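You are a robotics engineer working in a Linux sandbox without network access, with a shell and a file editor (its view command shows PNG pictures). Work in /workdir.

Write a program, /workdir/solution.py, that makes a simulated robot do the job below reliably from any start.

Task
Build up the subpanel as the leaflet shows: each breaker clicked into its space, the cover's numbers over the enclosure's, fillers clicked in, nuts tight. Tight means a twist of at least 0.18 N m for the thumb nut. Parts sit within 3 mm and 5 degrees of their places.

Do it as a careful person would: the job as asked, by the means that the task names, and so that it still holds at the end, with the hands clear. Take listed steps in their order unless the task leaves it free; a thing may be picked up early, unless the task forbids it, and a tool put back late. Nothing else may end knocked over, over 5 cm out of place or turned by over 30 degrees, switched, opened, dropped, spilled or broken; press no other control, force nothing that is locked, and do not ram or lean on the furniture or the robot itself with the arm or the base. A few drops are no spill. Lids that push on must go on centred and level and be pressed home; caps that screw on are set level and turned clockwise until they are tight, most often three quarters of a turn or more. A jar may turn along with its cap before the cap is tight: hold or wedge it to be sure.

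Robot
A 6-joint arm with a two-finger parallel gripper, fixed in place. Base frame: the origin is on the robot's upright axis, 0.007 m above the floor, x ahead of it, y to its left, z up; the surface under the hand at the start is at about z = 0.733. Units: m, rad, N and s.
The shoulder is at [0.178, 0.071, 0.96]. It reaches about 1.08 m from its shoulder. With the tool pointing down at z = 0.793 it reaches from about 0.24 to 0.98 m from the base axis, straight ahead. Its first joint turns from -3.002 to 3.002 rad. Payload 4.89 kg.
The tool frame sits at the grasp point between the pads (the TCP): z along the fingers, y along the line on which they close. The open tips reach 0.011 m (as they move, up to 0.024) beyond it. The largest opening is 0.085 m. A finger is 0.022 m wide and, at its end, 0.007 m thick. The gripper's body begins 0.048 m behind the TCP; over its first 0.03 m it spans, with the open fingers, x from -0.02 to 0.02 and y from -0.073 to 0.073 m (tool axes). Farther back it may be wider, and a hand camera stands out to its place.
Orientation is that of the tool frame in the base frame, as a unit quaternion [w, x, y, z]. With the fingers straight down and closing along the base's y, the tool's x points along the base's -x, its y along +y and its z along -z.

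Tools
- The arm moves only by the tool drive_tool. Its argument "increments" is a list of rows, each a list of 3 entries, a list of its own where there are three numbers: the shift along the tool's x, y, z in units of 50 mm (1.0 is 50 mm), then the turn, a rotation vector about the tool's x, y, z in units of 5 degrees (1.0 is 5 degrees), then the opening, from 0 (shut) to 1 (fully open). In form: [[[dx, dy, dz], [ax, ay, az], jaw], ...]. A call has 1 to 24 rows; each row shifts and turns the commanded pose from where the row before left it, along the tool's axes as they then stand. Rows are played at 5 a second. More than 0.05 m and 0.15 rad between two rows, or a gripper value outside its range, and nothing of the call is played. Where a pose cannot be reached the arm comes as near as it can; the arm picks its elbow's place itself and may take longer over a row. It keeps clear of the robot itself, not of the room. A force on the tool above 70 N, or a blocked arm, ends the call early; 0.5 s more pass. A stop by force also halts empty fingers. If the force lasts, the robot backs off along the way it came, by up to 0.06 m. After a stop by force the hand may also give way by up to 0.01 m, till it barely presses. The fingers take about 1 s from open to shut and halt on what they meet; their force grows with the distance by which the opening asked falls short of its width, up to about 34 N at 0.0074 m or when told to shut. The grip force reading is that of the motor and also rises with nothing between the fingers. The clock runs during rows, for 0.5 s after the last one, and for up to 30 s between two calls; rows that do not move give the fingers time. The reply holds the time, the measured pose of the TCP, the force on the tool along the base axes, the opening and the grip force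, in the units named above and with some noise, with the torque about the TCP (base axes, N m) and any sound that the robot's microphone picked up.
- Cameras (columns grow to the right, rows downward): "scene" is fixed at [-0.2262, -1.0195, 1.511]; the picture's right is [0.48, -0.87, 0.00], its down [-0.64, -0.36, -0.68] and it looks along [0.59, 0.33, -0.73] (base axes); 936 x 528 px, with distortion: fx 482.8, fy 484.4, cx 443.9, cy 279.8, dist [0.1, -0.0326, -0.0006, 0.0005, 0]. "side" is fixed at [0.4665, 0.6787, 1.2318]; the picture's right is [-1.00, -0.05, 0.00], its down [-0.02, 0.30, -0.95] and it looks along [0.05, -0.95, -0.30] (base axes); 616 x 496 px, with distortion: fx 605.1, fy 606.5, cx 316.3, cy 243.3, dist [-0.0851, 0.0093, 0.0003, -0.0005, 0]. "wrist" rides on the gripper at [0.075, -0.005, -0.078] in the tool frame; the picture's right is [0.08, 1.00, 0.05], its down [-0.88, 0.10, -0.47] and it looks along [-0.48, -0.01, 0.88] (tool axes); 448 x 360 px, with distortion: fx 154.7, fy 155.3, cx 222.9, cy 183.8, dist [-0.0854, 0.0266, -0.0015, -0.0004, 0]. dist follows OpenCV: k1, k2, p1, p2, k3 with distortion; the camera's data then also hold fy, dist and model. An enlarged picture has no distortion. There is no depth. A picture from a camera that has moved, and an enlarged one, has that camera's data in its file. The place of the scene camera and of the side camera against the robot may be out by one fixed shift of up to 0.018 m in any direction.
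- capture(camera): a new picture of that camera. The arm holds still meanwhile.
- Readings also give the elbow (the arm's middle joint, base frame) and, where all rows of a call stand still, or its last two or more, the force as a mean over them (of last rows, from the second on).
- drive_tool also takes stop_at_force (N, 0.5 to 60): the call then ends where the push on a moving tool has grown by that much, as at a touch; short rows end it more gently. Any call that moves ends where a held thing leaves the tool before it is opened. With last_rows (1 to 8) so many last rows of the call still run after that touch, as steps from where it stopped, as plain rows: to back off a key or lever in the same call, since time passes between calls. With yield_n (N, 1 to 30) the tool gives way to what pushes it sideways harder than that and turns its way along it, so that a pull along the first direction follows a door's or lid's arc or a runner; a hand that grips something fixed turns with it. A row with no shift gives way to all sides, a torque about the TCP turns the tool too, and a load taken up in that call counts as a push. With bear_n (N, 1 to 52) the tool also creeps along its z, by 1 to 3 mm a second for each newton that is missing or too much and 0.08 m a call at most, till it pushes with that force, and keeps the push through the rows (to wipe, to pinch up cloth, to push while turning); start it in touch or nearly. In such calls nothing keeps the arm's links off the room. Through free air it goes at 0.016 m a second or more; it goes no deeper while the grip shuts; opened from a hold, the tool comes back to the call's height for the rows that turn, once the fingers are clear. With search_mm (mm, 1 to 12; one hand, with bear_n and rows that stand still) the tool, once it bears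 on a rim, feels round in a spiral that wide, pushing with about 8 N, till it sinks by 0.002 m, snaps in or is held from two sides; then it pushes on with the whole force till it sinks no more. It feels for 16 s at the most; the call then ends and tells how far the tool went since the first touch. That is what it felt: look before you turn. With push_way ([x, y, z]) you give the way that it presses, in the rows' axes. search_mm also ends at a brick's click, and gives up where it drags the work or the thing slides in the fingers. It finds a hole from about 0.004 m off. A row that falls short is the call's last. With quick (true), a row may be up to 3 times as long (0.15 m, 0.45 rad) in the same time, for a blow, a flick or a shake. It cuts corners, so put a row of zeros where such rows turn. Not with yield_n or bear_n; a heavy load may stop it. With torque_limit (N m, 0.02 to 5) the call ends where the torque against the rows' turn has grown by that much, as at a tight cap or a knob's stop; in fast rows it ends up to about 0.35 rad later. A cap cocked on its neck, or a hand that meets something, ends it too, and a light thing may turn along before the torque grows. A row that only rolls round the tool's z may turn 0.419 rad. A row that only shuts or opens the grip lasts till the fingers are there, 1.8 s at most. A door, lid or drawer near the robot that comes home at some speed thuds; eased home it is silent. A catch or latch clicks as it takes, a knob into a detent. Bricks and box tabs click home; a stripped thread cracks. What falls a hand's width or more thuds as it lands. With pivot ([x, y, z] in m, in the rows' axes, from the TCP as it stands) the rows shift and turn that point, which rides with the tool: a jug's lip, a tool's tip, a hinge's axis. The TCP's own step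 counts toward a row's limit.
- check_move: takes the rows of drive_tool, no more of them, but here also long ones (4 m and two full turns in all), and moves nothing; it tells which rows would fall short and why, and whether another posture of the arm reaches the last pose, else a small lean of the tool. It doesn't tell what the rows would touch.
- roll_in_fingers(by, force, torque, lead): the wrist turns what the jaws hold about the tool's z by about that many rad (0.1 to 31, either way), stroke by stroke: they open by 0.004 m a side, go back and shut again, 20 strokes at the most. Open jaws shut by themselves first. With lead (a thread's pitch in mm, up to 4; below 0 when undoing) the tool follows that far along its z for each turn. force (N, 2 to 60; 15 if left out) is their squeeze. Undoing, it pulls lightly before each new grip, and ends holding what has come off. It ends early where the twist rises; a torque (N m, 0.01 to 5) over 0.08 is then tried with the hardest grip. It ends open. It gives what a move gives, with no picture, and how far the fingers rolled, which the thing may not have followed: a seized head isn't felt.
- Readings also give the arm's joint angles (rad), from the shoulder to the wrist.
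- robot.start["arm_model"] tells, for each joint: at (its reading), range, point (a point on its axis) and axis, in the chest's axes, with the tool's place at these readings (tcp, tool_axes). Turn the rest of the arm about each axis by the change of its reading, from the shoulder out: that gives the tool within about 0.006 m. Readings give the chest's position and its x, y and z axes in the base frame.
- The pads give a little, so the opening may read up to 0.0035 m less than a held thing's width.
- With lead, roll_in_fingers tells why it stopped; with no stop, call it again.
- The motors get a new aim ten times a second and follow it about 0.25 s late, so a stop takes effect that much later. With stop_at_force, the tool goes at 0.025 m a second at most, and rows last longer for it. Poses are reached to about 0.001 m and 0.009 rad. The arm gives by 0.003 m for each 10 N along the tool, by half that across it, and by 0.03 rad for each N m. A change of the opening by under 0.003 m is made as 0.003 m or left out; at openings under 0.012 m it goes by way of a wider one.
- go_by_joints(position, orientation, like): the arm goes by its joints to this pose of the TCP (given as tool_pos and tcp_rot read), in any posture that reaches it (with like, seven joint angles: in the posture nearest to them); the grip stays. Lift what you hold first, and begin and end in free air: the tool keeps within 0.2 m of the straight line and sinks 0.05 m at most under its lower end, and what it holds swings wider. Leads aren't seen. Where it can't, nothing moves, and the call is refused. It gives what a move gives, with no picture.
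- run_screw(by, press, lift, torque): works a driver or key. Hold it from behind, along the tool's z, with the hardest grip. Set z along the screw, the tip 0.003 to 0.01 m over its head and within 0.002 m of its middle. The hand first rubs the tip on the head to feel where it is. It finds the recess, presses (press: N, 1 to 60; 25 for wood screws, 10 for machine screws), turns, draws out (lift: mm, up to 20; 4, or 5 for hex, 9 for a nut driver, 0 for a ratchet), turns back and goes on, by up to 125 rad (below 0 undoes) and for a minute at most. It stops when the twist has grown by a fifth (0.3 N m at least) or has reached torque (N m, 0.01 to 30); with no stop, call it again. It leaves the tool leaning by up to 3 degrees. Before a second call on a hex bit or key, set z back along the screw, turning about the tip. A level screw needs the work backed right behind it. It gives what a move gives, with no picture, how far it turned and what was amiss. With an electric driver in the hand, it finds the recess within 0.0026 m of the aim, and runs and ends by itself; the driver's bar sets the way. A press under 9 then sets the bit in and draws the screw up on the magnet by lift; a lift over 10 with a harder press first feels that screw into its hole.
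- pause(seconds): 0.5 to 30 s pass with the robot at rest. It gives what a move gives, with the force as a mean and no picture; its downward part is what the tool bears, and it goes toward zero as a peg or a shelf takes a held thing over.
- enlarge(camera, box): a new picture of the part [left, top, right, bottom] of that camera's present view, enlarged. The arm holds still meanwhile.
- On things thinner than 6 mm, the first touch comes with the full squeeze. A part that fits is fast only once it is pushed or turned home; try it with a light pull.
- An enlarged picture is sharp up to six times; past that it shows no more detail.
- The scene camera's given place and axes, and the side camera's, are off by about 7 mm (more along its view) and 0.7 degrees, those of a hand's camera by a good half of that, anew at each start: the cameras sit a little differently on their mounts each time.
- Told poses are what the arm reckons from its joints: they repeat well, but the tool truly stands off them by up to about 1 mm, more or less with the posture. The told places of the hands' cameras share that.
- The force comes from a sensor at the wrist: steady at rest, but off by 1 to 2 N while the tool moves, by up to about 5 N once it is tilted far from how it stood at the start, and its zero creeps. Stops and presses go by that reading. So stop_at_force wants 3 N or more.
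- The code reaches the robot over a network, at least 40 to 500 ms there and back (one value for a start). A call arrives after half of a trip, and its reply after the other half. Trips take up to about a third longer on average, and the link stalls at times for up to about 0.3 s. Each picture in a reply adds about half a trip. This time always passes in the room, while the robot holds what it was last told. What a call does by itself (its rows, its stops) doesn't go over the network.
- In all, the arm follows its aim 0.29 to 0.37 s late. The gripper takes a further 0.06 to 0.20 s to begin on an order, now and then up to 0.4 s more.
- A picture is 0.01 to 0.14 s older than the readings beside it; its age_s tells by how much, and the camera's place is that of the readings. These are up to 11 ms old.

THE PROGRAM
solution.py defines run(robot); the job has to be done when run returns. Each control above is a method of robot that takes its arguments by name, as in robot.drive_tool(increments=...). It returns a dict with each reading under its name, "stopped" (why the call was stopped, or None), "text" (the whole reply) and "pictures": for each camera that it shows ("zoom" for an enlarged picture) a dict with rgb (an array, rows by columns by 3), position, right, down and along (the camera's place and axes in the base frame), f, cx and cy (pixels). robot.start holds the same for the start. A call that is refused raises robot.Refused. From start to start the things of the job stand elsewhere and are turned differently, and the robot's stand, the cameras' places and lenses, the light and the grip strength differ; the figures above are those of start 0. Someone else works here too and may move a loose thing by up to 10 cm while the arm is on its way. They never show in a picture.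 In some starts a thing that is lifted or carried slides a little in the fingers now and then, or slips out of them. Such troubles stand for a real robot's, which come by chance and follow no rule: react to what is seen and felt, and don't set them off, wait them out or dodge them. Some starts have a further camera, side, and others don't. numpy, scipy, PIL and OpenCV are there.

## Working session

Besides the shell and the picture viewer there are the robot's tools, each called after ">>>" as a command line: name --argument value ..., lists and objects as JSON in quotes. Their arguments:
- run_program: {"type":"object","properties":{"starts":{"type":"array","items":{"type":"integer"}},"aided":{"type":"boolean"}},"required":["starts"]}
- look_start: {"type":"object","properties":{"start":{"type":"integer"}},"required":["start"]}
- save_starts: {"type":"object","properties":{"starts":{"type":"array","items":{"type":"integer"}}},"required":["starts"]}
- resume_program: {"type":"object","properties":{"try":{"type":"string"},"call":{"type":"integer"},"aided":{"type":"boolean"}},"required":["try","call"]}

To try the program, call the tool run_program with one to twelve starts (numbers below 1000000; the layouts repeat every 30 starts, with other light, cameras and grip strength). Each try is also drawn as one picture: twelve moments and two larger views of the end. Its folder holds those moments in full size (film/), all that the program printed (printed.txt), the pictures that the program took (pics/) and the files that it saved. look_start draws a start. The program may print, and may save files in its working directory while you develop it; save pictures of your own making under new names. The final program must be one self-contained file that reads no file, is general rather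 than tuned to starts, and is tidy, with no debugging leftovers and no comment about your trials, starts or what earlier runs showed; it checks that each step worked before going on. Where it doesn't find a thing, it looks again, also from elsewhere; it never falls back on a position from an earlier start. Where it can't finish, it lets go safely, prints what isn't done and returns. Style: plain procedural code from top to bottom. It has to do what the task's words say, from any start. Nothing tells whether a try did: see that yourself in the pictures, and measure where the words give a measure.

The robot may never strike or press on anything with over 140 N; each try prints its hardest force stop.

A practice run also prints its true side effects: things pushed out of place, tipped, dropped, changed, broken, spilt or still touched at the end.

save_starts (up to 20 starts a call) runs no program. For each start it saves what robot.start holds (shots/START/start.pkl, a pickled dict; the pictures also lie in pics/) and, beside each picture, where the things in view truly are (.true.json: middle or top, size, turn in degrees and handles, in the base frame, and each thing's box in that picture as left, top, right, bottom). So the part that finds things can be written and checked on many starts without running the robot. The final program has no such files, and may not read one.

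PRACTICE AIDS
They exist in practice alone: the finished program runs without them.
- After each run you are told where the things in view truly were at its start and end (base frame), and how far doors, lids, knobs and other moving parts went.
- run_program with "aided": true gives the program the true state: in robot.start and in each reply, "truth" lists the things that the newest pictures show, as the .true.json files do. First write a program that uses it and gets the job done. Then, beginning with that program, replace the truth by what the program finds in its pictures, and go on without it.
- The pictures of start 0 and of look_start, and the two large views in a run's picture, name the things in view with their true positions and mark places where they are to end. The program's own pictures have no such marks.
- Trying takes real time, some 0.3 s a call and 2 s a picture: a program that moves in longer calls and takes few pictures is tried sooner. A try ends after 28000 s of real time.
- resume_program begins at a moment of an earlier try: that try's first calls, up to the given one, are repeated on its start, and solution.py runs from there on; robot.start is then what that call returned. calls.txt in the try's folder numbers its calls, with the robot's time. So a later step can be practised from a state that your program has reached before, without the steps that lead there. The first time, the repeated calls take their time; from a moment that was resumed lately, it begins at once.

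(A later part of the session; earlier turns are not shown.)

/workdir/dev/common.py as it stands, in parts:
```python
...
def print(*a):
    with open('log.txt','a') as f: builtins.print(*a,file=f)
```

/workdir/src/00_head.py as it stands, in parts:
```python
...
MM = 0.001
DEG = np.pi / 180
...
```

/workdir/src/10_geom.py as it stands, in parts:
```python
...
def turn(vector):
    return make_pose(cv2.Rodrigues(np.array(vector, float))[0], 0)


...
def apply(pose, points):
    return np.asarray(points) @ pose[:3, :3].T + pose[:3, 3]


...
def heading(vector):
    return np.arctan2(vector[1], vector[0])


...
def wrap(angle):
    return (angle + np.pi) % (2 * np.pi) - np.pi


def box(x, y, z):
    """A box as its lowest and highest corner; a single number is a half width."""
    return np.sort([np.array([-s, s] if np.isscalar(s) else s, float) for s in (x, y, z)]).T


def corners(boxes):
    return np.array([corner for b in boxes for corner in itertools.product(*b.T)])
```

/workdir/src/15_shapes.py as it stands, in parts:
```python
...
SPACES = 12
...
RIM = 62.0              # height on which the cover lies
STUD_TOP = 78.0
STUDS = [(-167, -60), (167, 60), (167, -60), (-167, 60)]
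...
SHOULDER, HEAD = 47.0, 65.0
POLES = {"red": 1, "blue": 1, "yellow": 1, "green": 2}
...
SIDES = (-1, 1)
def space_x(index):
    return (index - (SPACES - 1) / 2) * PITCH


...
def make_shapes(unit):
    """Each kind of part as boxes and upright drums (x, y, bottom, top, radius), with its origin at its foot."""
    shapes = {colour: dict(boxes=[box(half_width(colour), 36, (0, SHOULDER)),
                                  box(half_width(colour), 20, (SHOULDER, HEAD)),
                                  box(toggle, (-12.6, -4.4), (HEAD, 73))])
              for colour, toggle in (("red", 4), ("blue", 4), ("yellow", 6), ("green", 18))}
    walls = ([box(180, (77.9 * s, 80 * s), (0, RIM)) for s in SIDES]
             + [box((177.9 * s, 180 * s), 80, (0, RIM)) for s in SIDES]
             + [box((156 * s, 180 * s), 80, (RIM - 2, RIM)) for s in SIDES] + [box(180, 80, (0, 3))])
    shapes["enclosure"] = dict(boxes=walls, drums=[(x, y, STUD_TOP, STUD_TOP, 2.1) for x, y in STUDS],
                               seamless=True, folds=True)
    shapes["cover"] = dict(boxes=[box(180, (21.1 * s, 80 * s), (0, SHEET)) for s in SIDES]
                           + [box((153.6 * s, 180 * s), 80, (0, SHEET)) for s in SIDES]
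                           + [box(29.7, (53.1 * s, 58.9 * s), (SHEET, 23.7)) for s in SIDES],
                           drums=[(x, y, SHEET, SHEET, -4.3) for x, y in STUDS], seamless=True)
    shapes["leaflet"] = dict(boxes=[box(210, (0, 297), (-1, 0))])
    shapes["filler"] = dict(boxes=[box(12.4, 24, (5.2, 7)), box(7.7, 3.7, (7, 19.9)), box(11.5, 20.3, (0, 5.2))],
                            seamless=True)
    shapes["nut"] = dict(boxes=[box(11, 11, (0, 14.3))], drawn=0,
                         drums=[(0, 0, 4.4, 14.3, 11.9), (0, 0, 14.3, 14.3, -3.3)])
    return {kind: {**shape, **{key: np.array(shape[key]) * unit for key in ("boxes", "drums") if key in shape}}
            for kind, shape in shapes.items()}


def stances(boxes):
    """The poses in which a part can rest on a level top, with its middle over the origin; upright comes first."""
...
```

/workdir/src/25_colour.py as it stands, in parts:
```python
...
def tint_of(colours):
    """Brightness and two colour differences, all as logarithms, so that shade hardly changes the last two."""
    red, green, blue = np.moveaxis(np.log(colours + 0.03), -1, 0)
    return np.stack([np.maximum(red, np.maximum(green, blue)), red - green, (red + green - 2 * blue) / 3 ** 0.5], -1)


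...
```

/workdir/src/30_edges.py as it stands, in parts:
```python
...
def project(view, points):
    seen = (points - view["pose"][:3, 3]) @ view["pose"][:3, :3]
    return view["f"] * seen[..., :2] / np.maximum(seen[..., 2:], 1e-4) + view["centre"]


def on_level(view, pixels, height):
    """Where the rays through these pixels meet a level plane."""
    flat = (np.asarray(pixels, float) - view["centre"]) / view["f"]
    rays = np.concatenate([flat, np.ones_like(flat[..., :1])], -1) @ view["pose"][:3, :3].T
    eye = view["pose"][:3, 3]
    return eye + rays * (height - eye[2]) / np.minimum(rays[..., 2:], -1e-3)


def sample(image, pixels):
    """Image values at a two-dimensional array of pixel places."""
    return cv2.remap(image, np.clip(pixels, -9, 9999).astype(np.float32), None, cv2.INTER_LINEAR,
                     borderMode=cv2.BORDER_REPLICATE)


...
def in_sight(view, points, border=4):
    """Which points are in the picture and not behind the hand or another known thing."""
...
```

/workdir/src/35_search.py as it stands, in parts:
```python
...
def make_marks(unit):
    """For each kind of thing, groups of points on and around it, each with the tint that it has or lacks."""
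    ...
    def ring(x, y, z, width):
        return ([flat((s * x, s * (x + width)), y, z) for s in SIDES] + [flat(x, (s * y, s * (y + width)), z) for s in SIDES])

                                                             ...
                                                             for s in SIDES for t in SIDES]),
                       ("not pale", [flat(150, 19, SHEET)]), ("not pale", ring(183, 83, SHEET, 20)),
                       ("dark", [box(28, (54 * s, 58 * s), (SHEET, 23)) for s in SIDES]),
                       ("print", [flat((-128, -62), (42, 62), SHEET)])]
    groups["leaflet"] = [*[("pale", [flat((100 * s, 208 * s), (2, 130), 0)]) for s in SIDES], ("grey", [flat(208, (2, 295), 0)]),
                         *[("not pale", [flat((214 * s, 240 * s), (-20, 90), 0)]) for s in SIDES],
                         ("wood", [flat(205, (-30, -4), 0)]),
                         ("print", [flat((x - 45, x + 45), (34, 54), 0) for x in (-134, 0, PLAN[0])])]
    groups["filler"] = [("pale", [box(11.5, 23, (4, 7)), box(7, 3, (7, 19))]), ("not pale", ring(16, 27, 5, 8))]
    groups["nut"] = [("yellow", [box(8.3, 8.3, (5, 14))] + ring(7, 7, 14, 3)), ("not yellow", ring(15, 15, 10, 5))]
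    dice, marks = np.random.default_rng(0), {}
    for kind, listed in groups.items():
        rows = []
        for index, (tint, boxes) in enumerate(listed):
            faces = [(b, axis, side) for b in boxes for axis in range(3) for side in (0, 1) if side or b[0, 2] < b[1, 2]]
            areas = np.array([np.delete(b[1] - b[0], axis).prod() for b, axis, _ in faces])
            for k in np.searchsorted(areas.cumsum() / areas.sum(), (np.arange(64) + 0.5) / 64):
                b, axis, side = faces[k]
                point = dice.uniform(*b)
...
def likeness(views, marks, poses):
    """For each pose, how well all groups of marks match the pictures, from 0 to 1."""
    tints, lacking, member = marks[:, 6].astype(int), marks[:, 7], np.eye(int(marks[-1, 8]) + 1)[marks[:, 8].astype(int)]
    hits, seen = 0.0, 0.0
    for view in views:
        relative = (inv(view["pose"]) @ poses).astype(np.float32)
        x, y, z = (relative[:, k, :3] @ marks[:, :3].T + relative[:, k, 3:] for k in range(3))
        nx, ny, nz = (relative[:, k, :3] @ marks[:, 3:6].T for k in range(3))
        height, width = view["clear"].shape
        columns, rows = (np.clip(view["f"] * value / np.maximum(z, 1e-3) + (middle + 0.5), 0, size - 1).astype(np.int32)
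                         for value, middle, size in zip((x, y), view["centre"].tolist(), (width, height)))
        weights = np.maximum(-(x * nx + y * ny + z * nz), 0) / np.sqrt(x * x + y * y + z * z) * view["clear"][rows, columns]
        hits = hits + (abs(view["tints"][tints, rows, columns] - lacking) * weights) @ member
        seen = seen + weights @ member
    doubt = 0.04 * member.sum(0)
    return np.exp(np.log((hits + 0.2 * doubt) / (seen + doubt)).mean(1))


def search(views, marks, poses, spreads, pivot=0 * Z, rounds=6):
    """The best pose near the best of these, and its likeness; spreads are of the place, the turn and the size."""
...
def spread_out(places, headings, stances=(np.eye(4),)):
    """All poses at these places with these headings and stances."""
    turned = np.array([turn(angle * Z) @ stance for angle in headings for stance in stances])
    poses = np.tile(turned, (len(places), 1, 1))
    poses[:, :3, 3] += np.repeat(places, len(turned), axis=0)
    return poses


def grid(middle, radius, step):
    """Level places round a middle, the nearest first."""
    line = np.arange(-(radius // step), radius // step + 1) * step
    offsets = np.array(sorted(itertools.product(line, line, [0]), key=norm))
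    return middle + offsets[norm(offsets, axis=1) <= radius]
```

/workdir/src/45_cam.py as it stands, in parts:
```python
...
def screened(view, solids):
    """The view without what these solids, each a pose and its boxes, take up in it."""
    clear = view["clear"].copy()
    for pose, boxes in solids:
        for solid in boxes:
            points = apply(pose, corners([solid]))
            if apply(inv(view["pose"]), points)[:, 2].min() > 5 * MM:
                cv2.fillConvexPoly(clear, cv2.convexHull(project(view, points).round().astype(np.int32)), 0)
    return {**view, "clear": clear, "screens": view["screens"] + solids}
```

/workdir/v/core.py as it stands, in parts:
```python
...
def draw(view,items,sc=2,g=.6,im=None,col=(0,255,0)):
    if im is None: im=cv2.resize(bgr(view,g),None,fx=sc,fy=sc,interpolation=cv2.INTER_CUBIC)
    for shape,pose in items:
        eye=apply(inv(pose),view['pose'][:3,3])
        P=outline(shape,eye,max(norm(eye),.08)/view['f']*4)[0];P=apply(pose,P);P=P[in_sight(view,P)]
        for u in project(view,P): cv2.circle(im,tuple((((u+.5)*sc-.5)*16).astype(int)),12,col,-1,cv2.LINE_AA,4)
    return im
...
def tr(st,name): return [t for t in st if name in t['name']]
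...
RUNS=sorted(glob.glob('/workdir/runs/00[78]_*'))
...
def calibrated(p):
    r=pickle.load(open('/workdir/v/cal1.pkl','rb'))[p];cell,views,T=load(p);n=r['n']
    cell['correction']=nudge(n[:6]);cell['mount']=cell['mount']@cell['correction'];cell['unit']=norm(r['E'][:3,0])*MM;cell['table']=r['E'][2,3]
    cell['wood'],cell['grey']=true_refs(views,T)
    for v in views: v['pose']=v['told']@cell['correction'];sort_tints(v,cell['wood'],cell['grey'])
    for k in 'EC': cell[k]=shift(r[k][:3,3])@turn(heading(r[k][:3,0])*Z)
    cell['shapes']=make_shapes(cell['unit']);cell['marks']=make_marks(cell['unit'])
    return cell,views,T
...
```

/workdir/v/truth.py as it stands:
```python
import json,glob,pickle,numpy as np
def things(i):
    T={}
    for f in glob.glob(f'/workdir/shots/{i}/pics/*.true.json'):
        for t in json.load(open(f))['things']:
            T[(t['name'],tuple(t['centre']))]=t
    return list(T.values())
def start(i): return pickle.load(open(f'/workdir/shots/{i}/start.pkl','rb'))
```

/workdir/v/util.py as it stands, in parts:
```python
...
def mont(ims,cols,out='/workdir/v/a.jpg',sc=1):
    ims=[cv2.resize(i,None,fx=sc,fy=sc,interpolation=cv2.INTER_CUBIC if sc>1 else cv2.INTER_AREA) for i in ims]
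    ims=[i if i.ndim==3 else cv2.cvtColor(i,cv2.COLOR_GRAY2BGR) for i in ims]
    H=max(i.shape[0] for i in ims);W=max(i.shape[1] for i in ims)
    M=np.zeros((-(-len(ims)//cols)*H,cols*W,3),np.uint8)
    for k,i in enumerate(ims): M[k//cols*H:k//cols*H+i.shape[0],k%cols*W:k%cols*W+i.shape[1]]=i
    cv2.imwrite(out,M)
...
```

```bash
cd /workdir && python3 - <<'E'
import re
s=open('src/15_shapes.py').read()
s=s.replace('''    shapes["enclosure"] = dict(boxes=walls, drums=[(x, y, STUD_TOP, STUD_TOP, 2.1) for x, y in STUDS],
                               seamless=True, folds=True)''','''    shapes["enclosure"] = dict(boxes=walls + [box((x - 2, x + 2), (y - 2, y + 2), (RIM, STUD_TOP)) for x, y in STUDS],
                               drums=[(x, y, STUD_TOP, STUD_TOP, 2.1) for x, y in STUDS],
                               drawn=len(walls), seamless=True, folds=True)''')
s=s.replace('''dict(boxes=[box(210, (0, 297), (-1, 0))])''','''dict(boxes=[box(210, (0, 297), (-1, 0)), box(218, (-5, 305), (-45, 3))], drawn=1)''')
open('src/15_shapes.py','w').write(s)
s=open('src/35_search.py').read()
s=s.replace('''    dice, marks = np.random''','''    groups["toggle"] = [("dark", [box(3, (-12, -5), (HEAD + 2, 72.5))]), ("not dark", [box(3, (5, 12), (HEAD + 2, 72.5))])]
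    stabs = [[box((space_x(k) - 0.3, space_x(k) + 0.3), (18 * s, 28 * s), (11, 18)) for k in range(SPACES)] for s in SIDES]
    groups["stabs"] = [("not copper", stabs[0]), ("copper", stabs[1])]
    dice, marks = np.random''').replace('copper','red')
open('src/35_search.py','w').write(s)
E
cat > src/50_find.py <<'E'


# ---------------------------------------------------------------- finding things

def solids_of(cell, things):
    return [(thing["pose"], cell["shapes"][thing["kind"]]["boxes"]) for thing in things]


def others(cell, thing):
    return [other for other in cell["things"] if other is not thing]


def tints_at(views, points):
    return tint_of(np.vstack([sample(view["colours"], project(view, points)[None])[0][in_sight(view, points)]
                              for view in views]))


def likely_poses(cell, views, kind, floor):
    """Resting poses of a part that would account for the patches of its tint."""
    own = cell["marks"][kind][cell["marks"][kind][:, 8] == 0]
    middle = (own[:, :3].min(0) + own[:, :3].max(0)) / 2
    turned = spread_out([0 * Z], np.arange(0, 360, 15) * DEG, cell["stances"][kind])
    offsets = turned[:, :3, :3] @ middle + turned[:, :3, 3]
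    poses = [np.zeros((0, 4, 4))]
    for view in views:
        patches = (view["tints"][int(own[0, 6])] > 0.5) * view["clear"]
        _, _, stats, centres = cv2.connectedComponentsWithStats(patches)
        distances = norm(on_level(view, centres, floor) - view["pose"][:3, 3], axis=1)
        sizes = np.sqrt(stats[:, 4]) * distances / view["f"]
        for centre in centres[(sizes > 8 * MM) & (sizes < 75 * MM) & (distances < 0.8)]:
            poses.append(turned.copy())
            poses[-1][:, :3, 3] += on_level(view, centre, floor + offsets[:, 2:]) - offsets
    return np.concatenate(poses)


def best_match(cell, views, kind, poses, spreads=(0.004, 0.004, 0, 0, 0, 0.12, 0)):
    if not len(poses):
        return None, 0.0
    return search(views, cell["marks"][kind], poses, spreads, corners(cell["shapes"][kind]["boxes"]).mean(0))


def find_parts(cell, views, wanted):
    """Add to the known things as many of the wanted small parts as the views show, and return the rest."""
    views, missing = [screened(view, solids_of(cell, cell["things"])) for view in views], []
    for kind in sorted(wanted, key=["green", "red", "blue", "yellow", "nut", "filler"].index):
        pose, score = best_match(cell, views, kind, likely_poses(cell, views, kind, cell["table"]))
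        if score < 0.3:
            missing.append(kind)
            continue
        cell["things"].append(dict(kind=kind, pose=pose, score=score))
        views = [screened(view, solids_of(cell, cell["things"][-1:])) for view in views]
    return missing
E
cd v && cat > sm1.py <<'E'
from core import *
import time,sys
ims=[]
for p in RUNS:
    cell,views,T=calibrated(p);S=[v for v in views if v['tag']=='survey']
    cell['stances']={k:stances(cell['shapes'][k]['boxes']) for k in [*POLES,'filler','nut']}
    az=heading(cell['E'][:3,3]-cell['arm']['base']);mid=cell['E'][:3,3]
    L,s=search(S,make_marks(MM)['leaflet'],spread_out(grid(mid,.6,.03),az+np.arange(-150,-30,10)*DEG,[turn(60*DEG*X)]),[.015,.015,.003,0,0,.08,.03],rounds=8)
    cell['things']=[dict(kind='enclosure',pose=cell['E']),dict(kind='cover',pose=cell['C']),dict(kind='leaflet',pose=L)]
    C=[v for v in views if v['tag']=='cal']
    print(p[-7:],'stabs',likeness(C,cell['marks']['stabs'],np.array([cell['E'],cell['E']@turn(np.pi*Z)])),end=' ')
    t0=time.time()
    miss=find_parts(cell,S,['green']*2+['red']*4+['blue']*4+['yellow']*2+['nut']*5+['filler']*3)
    out=[]
    for t in cell['things'][3:]:
        b=apply(t['pose'],corners(cell['shapes'][t['kind']]['boxes']));c=apply(t['pose'],[0,0,cell['shapes'][t['kind']]['boxes'][:,1,2].max()/2])
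        d=min(norm(c-x['centre']) for x in tr(T,t['kind']))*1e3
        out.append('%s%.2f/%d%s'%(t['kind'][0],t['score'],d,'' if t['pose'][2,2]>.99 or (t['kind'] in POLES and abs(t['pose'][2,0])>.99) else '!'))
    print('%.1fs'%(time.time()-t0),*out)
    ims+=[draw(S[k],[(cell['shapes'][t['kind']],t['pose']) for t in cell['things']],1) for k in(1,3)]
mont(ims[:12],4,sc=1)
E
python3 sm1.py
```

```text
_start0 stabs [0.53 0.06] 1.0s g0.76/2 r0.86/3 r0.81/3 r0.68/38 r0.61/1 b0.88/6 b0.86/2 b0.77/4 y0.79/2 y0.77/2 n0.98/1 n0.98/0 n0.98/79 n0.86/0 n0.81/184! f0.98/0 f0.97/1 f0.73/1192
_start1 stabs [0.64 0.06] 1.1s g0.80/1 r0.83/4 r0.78/1 r0.74/1 r0.61/30! b0.94/2 b0.89/3 b0.90/4 b0.54/3 y0.89/1 y0.87/4 n0.97/1 n0.94/0 n0.93/1 n0.91/63 n0.82/238! f0.98/0 f0.97/1 f0.82/329!
start10 stabs [0.46 0.06] 1.2s g0.80/4 g0.33/58 r0.90/2 r0.85/3 r0.78/1 b0.89/3 b0.88/2 b0.84/1 y0.87/1 y0.84/2 n0.98/1 n0.77/2 n0.83/94! n0.78/564 n0.72/154! f0.98/1 f0.98/2 f0.68/331
start12 stabs [0.81 0.04] 1.6s g0.72/1 g0.51/676! r0.92/1 r0.87/3 r0.86/4 r0.53/31! b0.91/3 b0.87/3 b0.83/24! b0.77/26! y0.82/5 y0.75/4 n0.97/0 n0.93/0 n0.91/51 n0.82/1 n0.79/370 f0.96/2 f0.95/3 f0.88/160
start13 stabs [0.61 0.05] 1.0s g0.81/2 g0.37/724! r0.88/1 r0.79/1 r0.77/2 r0.52/36! b0.92/2 b0.91/2 b0.86/1 y0.89/4 y0.89/2 n0.98/0 n0.97/56 n0.86/1 n0.81/2 n0.80/123! f0.86/3 f0.85/4 f0.62/452!
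start17 stabs [0.72 0.05] 1.1s g0.79/7 g0.59/8! r0.86/1 r0.84/2 r0.79/3 b0.92/1 b0.92/0 b0.76/3 y0.85/1 y0.82/1 n0.97/1 n0.97/1 n0.90/282 n0.88/2 n0.69/491! f0.96/2 f0.96/1 f0.88/216
_start2 stabs [0.83 0.04] 1.1s g0.56/12 g0.37/30 r0.88/2 r0.83/1 r0.82/3 r0.65/27! b0.85/3 b0.82/2 b0.79/3 b0.54/3 y0.86/1 y0.71/5 n0.98/0 n0.95/1 n0.93/241 n0.80/2 n0.89/4 f0.92/3 f0.84/4 f0.84/1096!
start20 stabs [0.57 0.05] 1.1s g0.81/5 r0.80/0 r0.78/2 r0.70/43! r0.67/1 b0.91/1 b0.90/1 b0.79/3 b0.59/25! y0.92/1 y0.91/2 n0.98/0 n0.98/112 n0.95/0 n0.86/0 n0.90/287 f0.97/1 f0.97/2 f0.85/508
start21 stabs [0.67 0.05] 1.4s g0.79/1 r0.91/3 r0.86/1 r0.87/0 r0.69/1046 b0.92/2 b0.83/0 b0.80/4 b0.55/28! y0.88/3 y0.85/3 n0.89/0 n0.85/1 n0.79/1 n0.83/460! n0.80/100 f0.98/1 f0.94/2 f0.75/404!
start22 stabs [0.54 0.05] 1.6s g0.82/5 g0.34/17! r0.86/2 r0.86/2 r0.83/3 r0.50/36! b0.86/3 b0.86/4 b0.70/3 y0.85/0 y0.82/2 n0.97/3 n0.85/3 n0.82/0 n0.80/142! n0.75/68 f0.97/1 f0.97/2 f0.81/319
_start6 stabs [0.78 0.04] 1.1s g0.83/2 g0.39/49 r0.87/2 r0.76/2 r0.71/6 r0.53/41! b0.86/5 b0.86/2 b0.68/7 b0.55/13 y0.90/2 y0.79/2 n0.96/236 n0.95/1 n0.94/0 n0.75/577! n0.63/3 f0.92/4 f0.91/3 f0.74/18
_start7 stabs [0.78 0.04] 1.1s g0.83/5 g0.41/43! r0.85/2 r0.84/2 r0.79/5 r0.61/33! b0.93/3 b0.88/4 b0.81/3 b0.75/4 y0.89/1 y0.83/6 n0.96/2 n0.92/0 n0.84/52 n0.80/5! n0.91/243 f0.97/1 f0.95/2 f0.83/1163!
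```

```bash
cd /workdir && python3 - <<'E'
s=open('src/35_search.py').read()
s=s.replace('doubt = 0.04 * member.sum(0)','doubt = 0.04 * min(len(views), 6) * member.sum(0)')
s=s.replace('("not pale", ring(16, 27, 5, 8))','("wood", ring(16, 27, 5, 10))').replace('("not yellow", ring(15, 15, 10, 5))','("wood", ring(15, 15, 10, 7))')
open('src/35_search.py','w').write(s)
s=open('src/45_cam.py').read()
s=s.replace('points = apply(pose, corners([solid]))','points = apply(pose, corners([solid + [[-2 * MM], [2 * MM]]]))')
open('src/45_cam.py','w').write(s)
E
cd v; sed -i 's/miss=find_parts(cell,S,/miss=find_parts(cell,views if len(sys.argv)>1 else S,/' sm1.py; python3 sm1.py | cut -c1-8,27-
```

```text
_start0 0.9s g0.63/2 r0.73/3 r0.68/4 r0.50/3 b0.75/6 b0.75/2 b0.69/4 y0.70/2 y0.66/2 n0.91/0 n0.92/79 n0.90/0 n0.75/1 n0.44/672 f0.89/0 f0.88/2 f0.54/261
_start1 1.0s g0.61/1 r0.74/4 r0.68/2 r0.64/1 r0.40/27! b0.79/2 b0.76/3 b0.76/4 y0.75/3 y0.74/1 n0.88/2 n0.87/1 n0.85/64 n0.85/0 f0.89/1 f0.87/1 f0.56/283
start10 1.1s g0.66/4 r0.76/2 r0.73/2 r0.69/1 b0.78/2 b0.75/1 b0.72/3 y0.75/2 y0.74/1 n0.92/0 n0.66/1 n0.58/6! n0.58/180 n0.69/96 f0.89/1 f0.89/2 f0.55/162
start12 1.4s g0.63/1 g0.42/645 r0.78/2 r0.74/3 r0.74/4 b0.77/5 b0.75/3 b0.74/7 y0.74/6 y0.65/3 n0.89/1 n0.82/50 n0.82/0 n0.73/1 f0.88/2 f0.84/3 f0.58/157
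start13 0.9s g0.65/2 g0.31/720! r0.75/1 r0.70/2 r0.68/3 b0.78/1 b0.77/2 b0.70/4 y0.77/2 y0.76/4 n0.92/1 n0.90/56 n0.72/2 n0.68/2 f0.77/3 f0.75/3 f0.48/467!
start17 1.1s g0.65/7 g0.33/6 r0.76/1 r0.75/2 r0.72/3 b0.79/1 b0.79/3 b0.69/3 y0.75/2 y0.73/1 n0.85/1 n0.85/3 n0.81/282 n0.77/2 n0.55/490 f0.88/1 f0.87/1 f0.57/218
_start2 0.9s g0.48/12 r0.75/1 r0.72/2 r0.70/4 b0.74/1 b0.73/3 b0.68/3 y0.75/1 y0.64/5 n0.91/0 n0.87/1 n0.83/242 n0.69/2 n0.47/788 f0.85/3 f0.76/3 f0.57/407
start20 1.0s g0.67/5 r0.73/0 r0.70/0 r0.58/38! r0.57/0 b0.78/1 b0.78/1 b0.71/3 y0.76/1 y0.76/2 n0.92/0 n0.90/112 n0.85/2 n0.71/1 n0.66/277 f0.88/2 f0.87/2 f0.54/376!
start21 1.4s g0.64/1 r0.79/2 r0.74/1 r0.73/1 r0.43/1038 b0.78/2 b0.73/0 b0.71/4 b0.34/58! y0.75/4 y0.73/2 n0.78/0 n0.77/0 n0.73/0 n0.73/100 f0.91/0 f0.82/3 f0.56/467!
start22 1.5s g0.68/5 r0.76/3 r0.76/2 r0.76/6 b0.78/4 b0.77/5 b0.63/2 y0.76/1 y0.74/2 n0.89/3 n0.80/4 n0.77/1 n0.72/68 n0.53/446 f0.89/1 f0.88/2 f0.57/595
_start6 0.9s g0.69/2 r0.74/3 r0.67/2 r0.62/5 r0.38/325 b0.77/3 b0.76/5 b0.60/1 y0.76/1 y0.73/2 n0.88/237 n0.87/1 n0.85/1 n0.59/4 f0.85/3 f0.85/4 f0.41/666
_start7 1.0s g0.69/5 g0.31/49! r0.73/2 r0.72/2 r0.71/5 b0.78/3 b0.76/4 b0.73/2 y0.76/2 y0.74/6 n0.88/2 n0.85/1 n0.79/51 n0.74/4! n0.48/811 f0.90/1 f0.86/2 f0.51/323
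```

View /workdir/v/a.jpg

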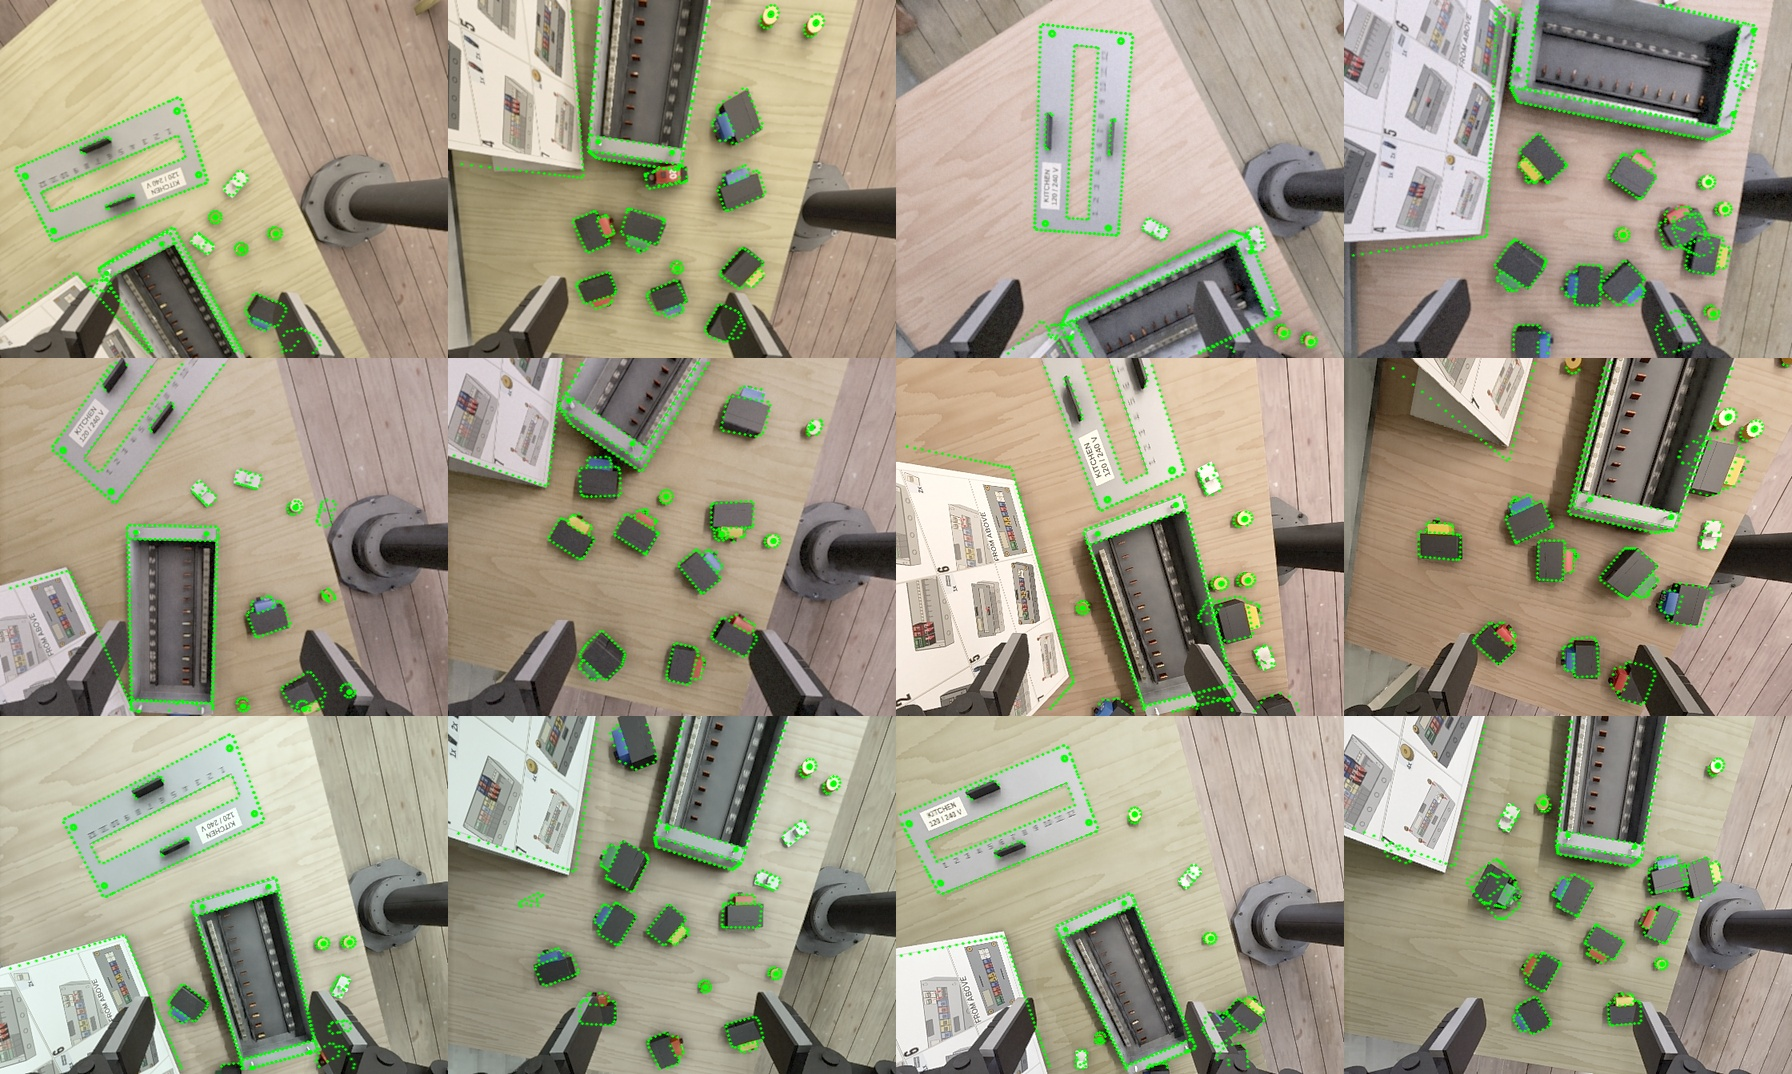

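```bash
cd /workdir/v && python3 - <<'E'
from core import *
import truth
for i in range(30):
    s=truth.start(i);T=truth.things(i);b=np.array([.06,0,0]);az=heading(np.array(tr(T,'encl')[0]['centre'])-b)
    o=[]
    for k in('scene','side'):
        if k in s['pictures']:
            p=np.array(s['pictures'][k]['position'])-b;o.append('%s r%.2f z%.2f az%.0f'%(k,norm(p[:2]),p[2],wrap(heading(p)-az)/DEG))
    p=np.array(s['tool_pos'])-b
    if i<30:print(i,*o,'| tool r%.2f z%.2f az%.0f'%(norm(p[:2]),p[2],wrap(heading(p)-az)/DEG),'enc az %.0f r %.2f'%(az/DEG,norm((np.array(tr(T,'encl')[0]['centre'])-b)[:2])))
E
```

```text
0 scene r1.06 z1.51 az-46 side r0.79 z1.23 az118 | tool r0.45 z1.01 az18 enc az -59 r 0.85
1 scene r0.64 z1.57 az82 side r1.06 z1.35 az-66 | tool r0.55 z1.06 az-16 enc az -22 r 0.71
2 scene r0.60 z1.75 az-65 side r1.09 z1.49 az90 | tool r0.46 z1.05 az50 enc az 4 r 0.79
3 scene r1.09 z1.73 az-83 side r0.99 z1.15 az118 | tool r0.39 z0.99 az42 enc az -1 r 0.74
4 scene r0.92 z1.54 az-60 side r0.92 z1.17 az84 | tool r0.49 z1.01 az16 enc az 17 r 0.55
5 scene r0.56 z2.02 az87 side r0.92 z1.28 az-69 | tool r0.57 z1.08 az-12 enc az -10 r 0.70
6 scene r0.77 z1.54 az-68 side r1.34 z1.33 az-70 | tool r0.49 z1.06 az56 enc az 38 r 0.63
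7 scene r0.83 z1.82 az97 side r1.13 z1.22 az102 | tool r0.58 z1.03 az-24 enc az 44 r 0.63
8 scene r0.88 z1.58 az64 side r1.30 z1.31 az82 | tool r0.62 z1.03 az60 enc az 6 r 0.77
9 scene r0.62 z1.51 az80 side r0.88 z1.24 az-84 | tool r0.51 z1.03 az8 enc az 6 r 0.67
10 scene r0.81 z1.70 az-58 side r1.04 z1.42 az98 | tool r0.51 z1.00 az35 enc az -5 r 0.86
11 scene r0.80 z1.75 az-48 side r0.82 z1.12 az85 | tool r0.45 z1.01 az58 enc az -23 r 0.74
12 scene r0.63 z2.10 az82 side r0.79 z1.23 az92 | tool r0.52 z1.07 az-19 enc az -21 r 0.67
13 scene r0.72 z1.57 az73 side r1.59 z1.33 az95 | tool r0.42 z1.02 az-10 enc az 3 r 0.73
14 scene r0.83 z1.64 az-52 side r0.87 z1.27 az75 | tool r0.49 z1.07 az54 enc az -7 r 0.77
15 scene r0.92 z1.45 az-71 side r0.72 z1.18 az93 | tool r0.50 z1.09 az25 enc az -17 r 0.80
16 scene r0.88 z1.89 az-77 side r0.95 z1.19 az-72 | tool r0.48 z1.09 az32 enc az -15 r 0.71
17 scene r1.04 z1.73 az-70 side r1.08 z1.24 az62 | tool r0.54 z1.04 az42 enc az -7 r 0.77
18 scene r0.56 z1.43 az91 side r1.38 z1.50 az102 | tool r0.47 z1.00 az-17 enc az -24 r 0.65
19 scene r0.52 z2.04 az80 side r0.68 z1.11 az92 | tool r0.54 z1.09 az-30 enc az -2 r 0.80
20 scene r0.71 z1.70 az53 side r0.90 z1.43 az102 | tool r0.59 z0.99 az-38 enc az -20 r 0.83
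21 scene r0.83 z1.48 az66 side r0.89 z1.28 az109 | tool r0.48 z1.09 az-12 enc az -21 r 0.74
22 scene r1.16 z1.67 az-80 side r1.13 z1.20 az-102 | tool r0.44 z1.06 az33 enc az -5 r 0.72
23 scene r0.45 z1.58 az82 side r1.16 z1.29 az-54 | tool r0.43 z1.04 az-22 enc az -17 r 0.70
24 scene r0.78 z1.55 az-57 side r1.10 z1.32 az87 | tool r0.47 z1.07 az19 enc az -6 r 0.69
25 scene r0.50 z1.51 az86 side r0.87 z1.28 az-85 | tool r0.52 z1.09 az-41 enc az -25 r 0.75
26 scene r0.99 z1.97 az-65 side r1.33 z1.39 az113 | tool r0.50 z1.03 az41 enc az -27 r 0.77
27 scene r0.85 z1.39 az-62 side r0.96 z1.32 az98 | tool r0.50 z1.06 az8 enc az -11 r 0.86
28 scene r0.66 z1.69 az120 side r0.84 z1.27 az-72 | tool r0.39 z0.99 az8 enc az -2 r 0.72
29 scene r1.36 z1.60 az-67 side r0.81 z1.24 az86 | tool r0.56 z0.98 az13 enc az -24 r 0.75
```

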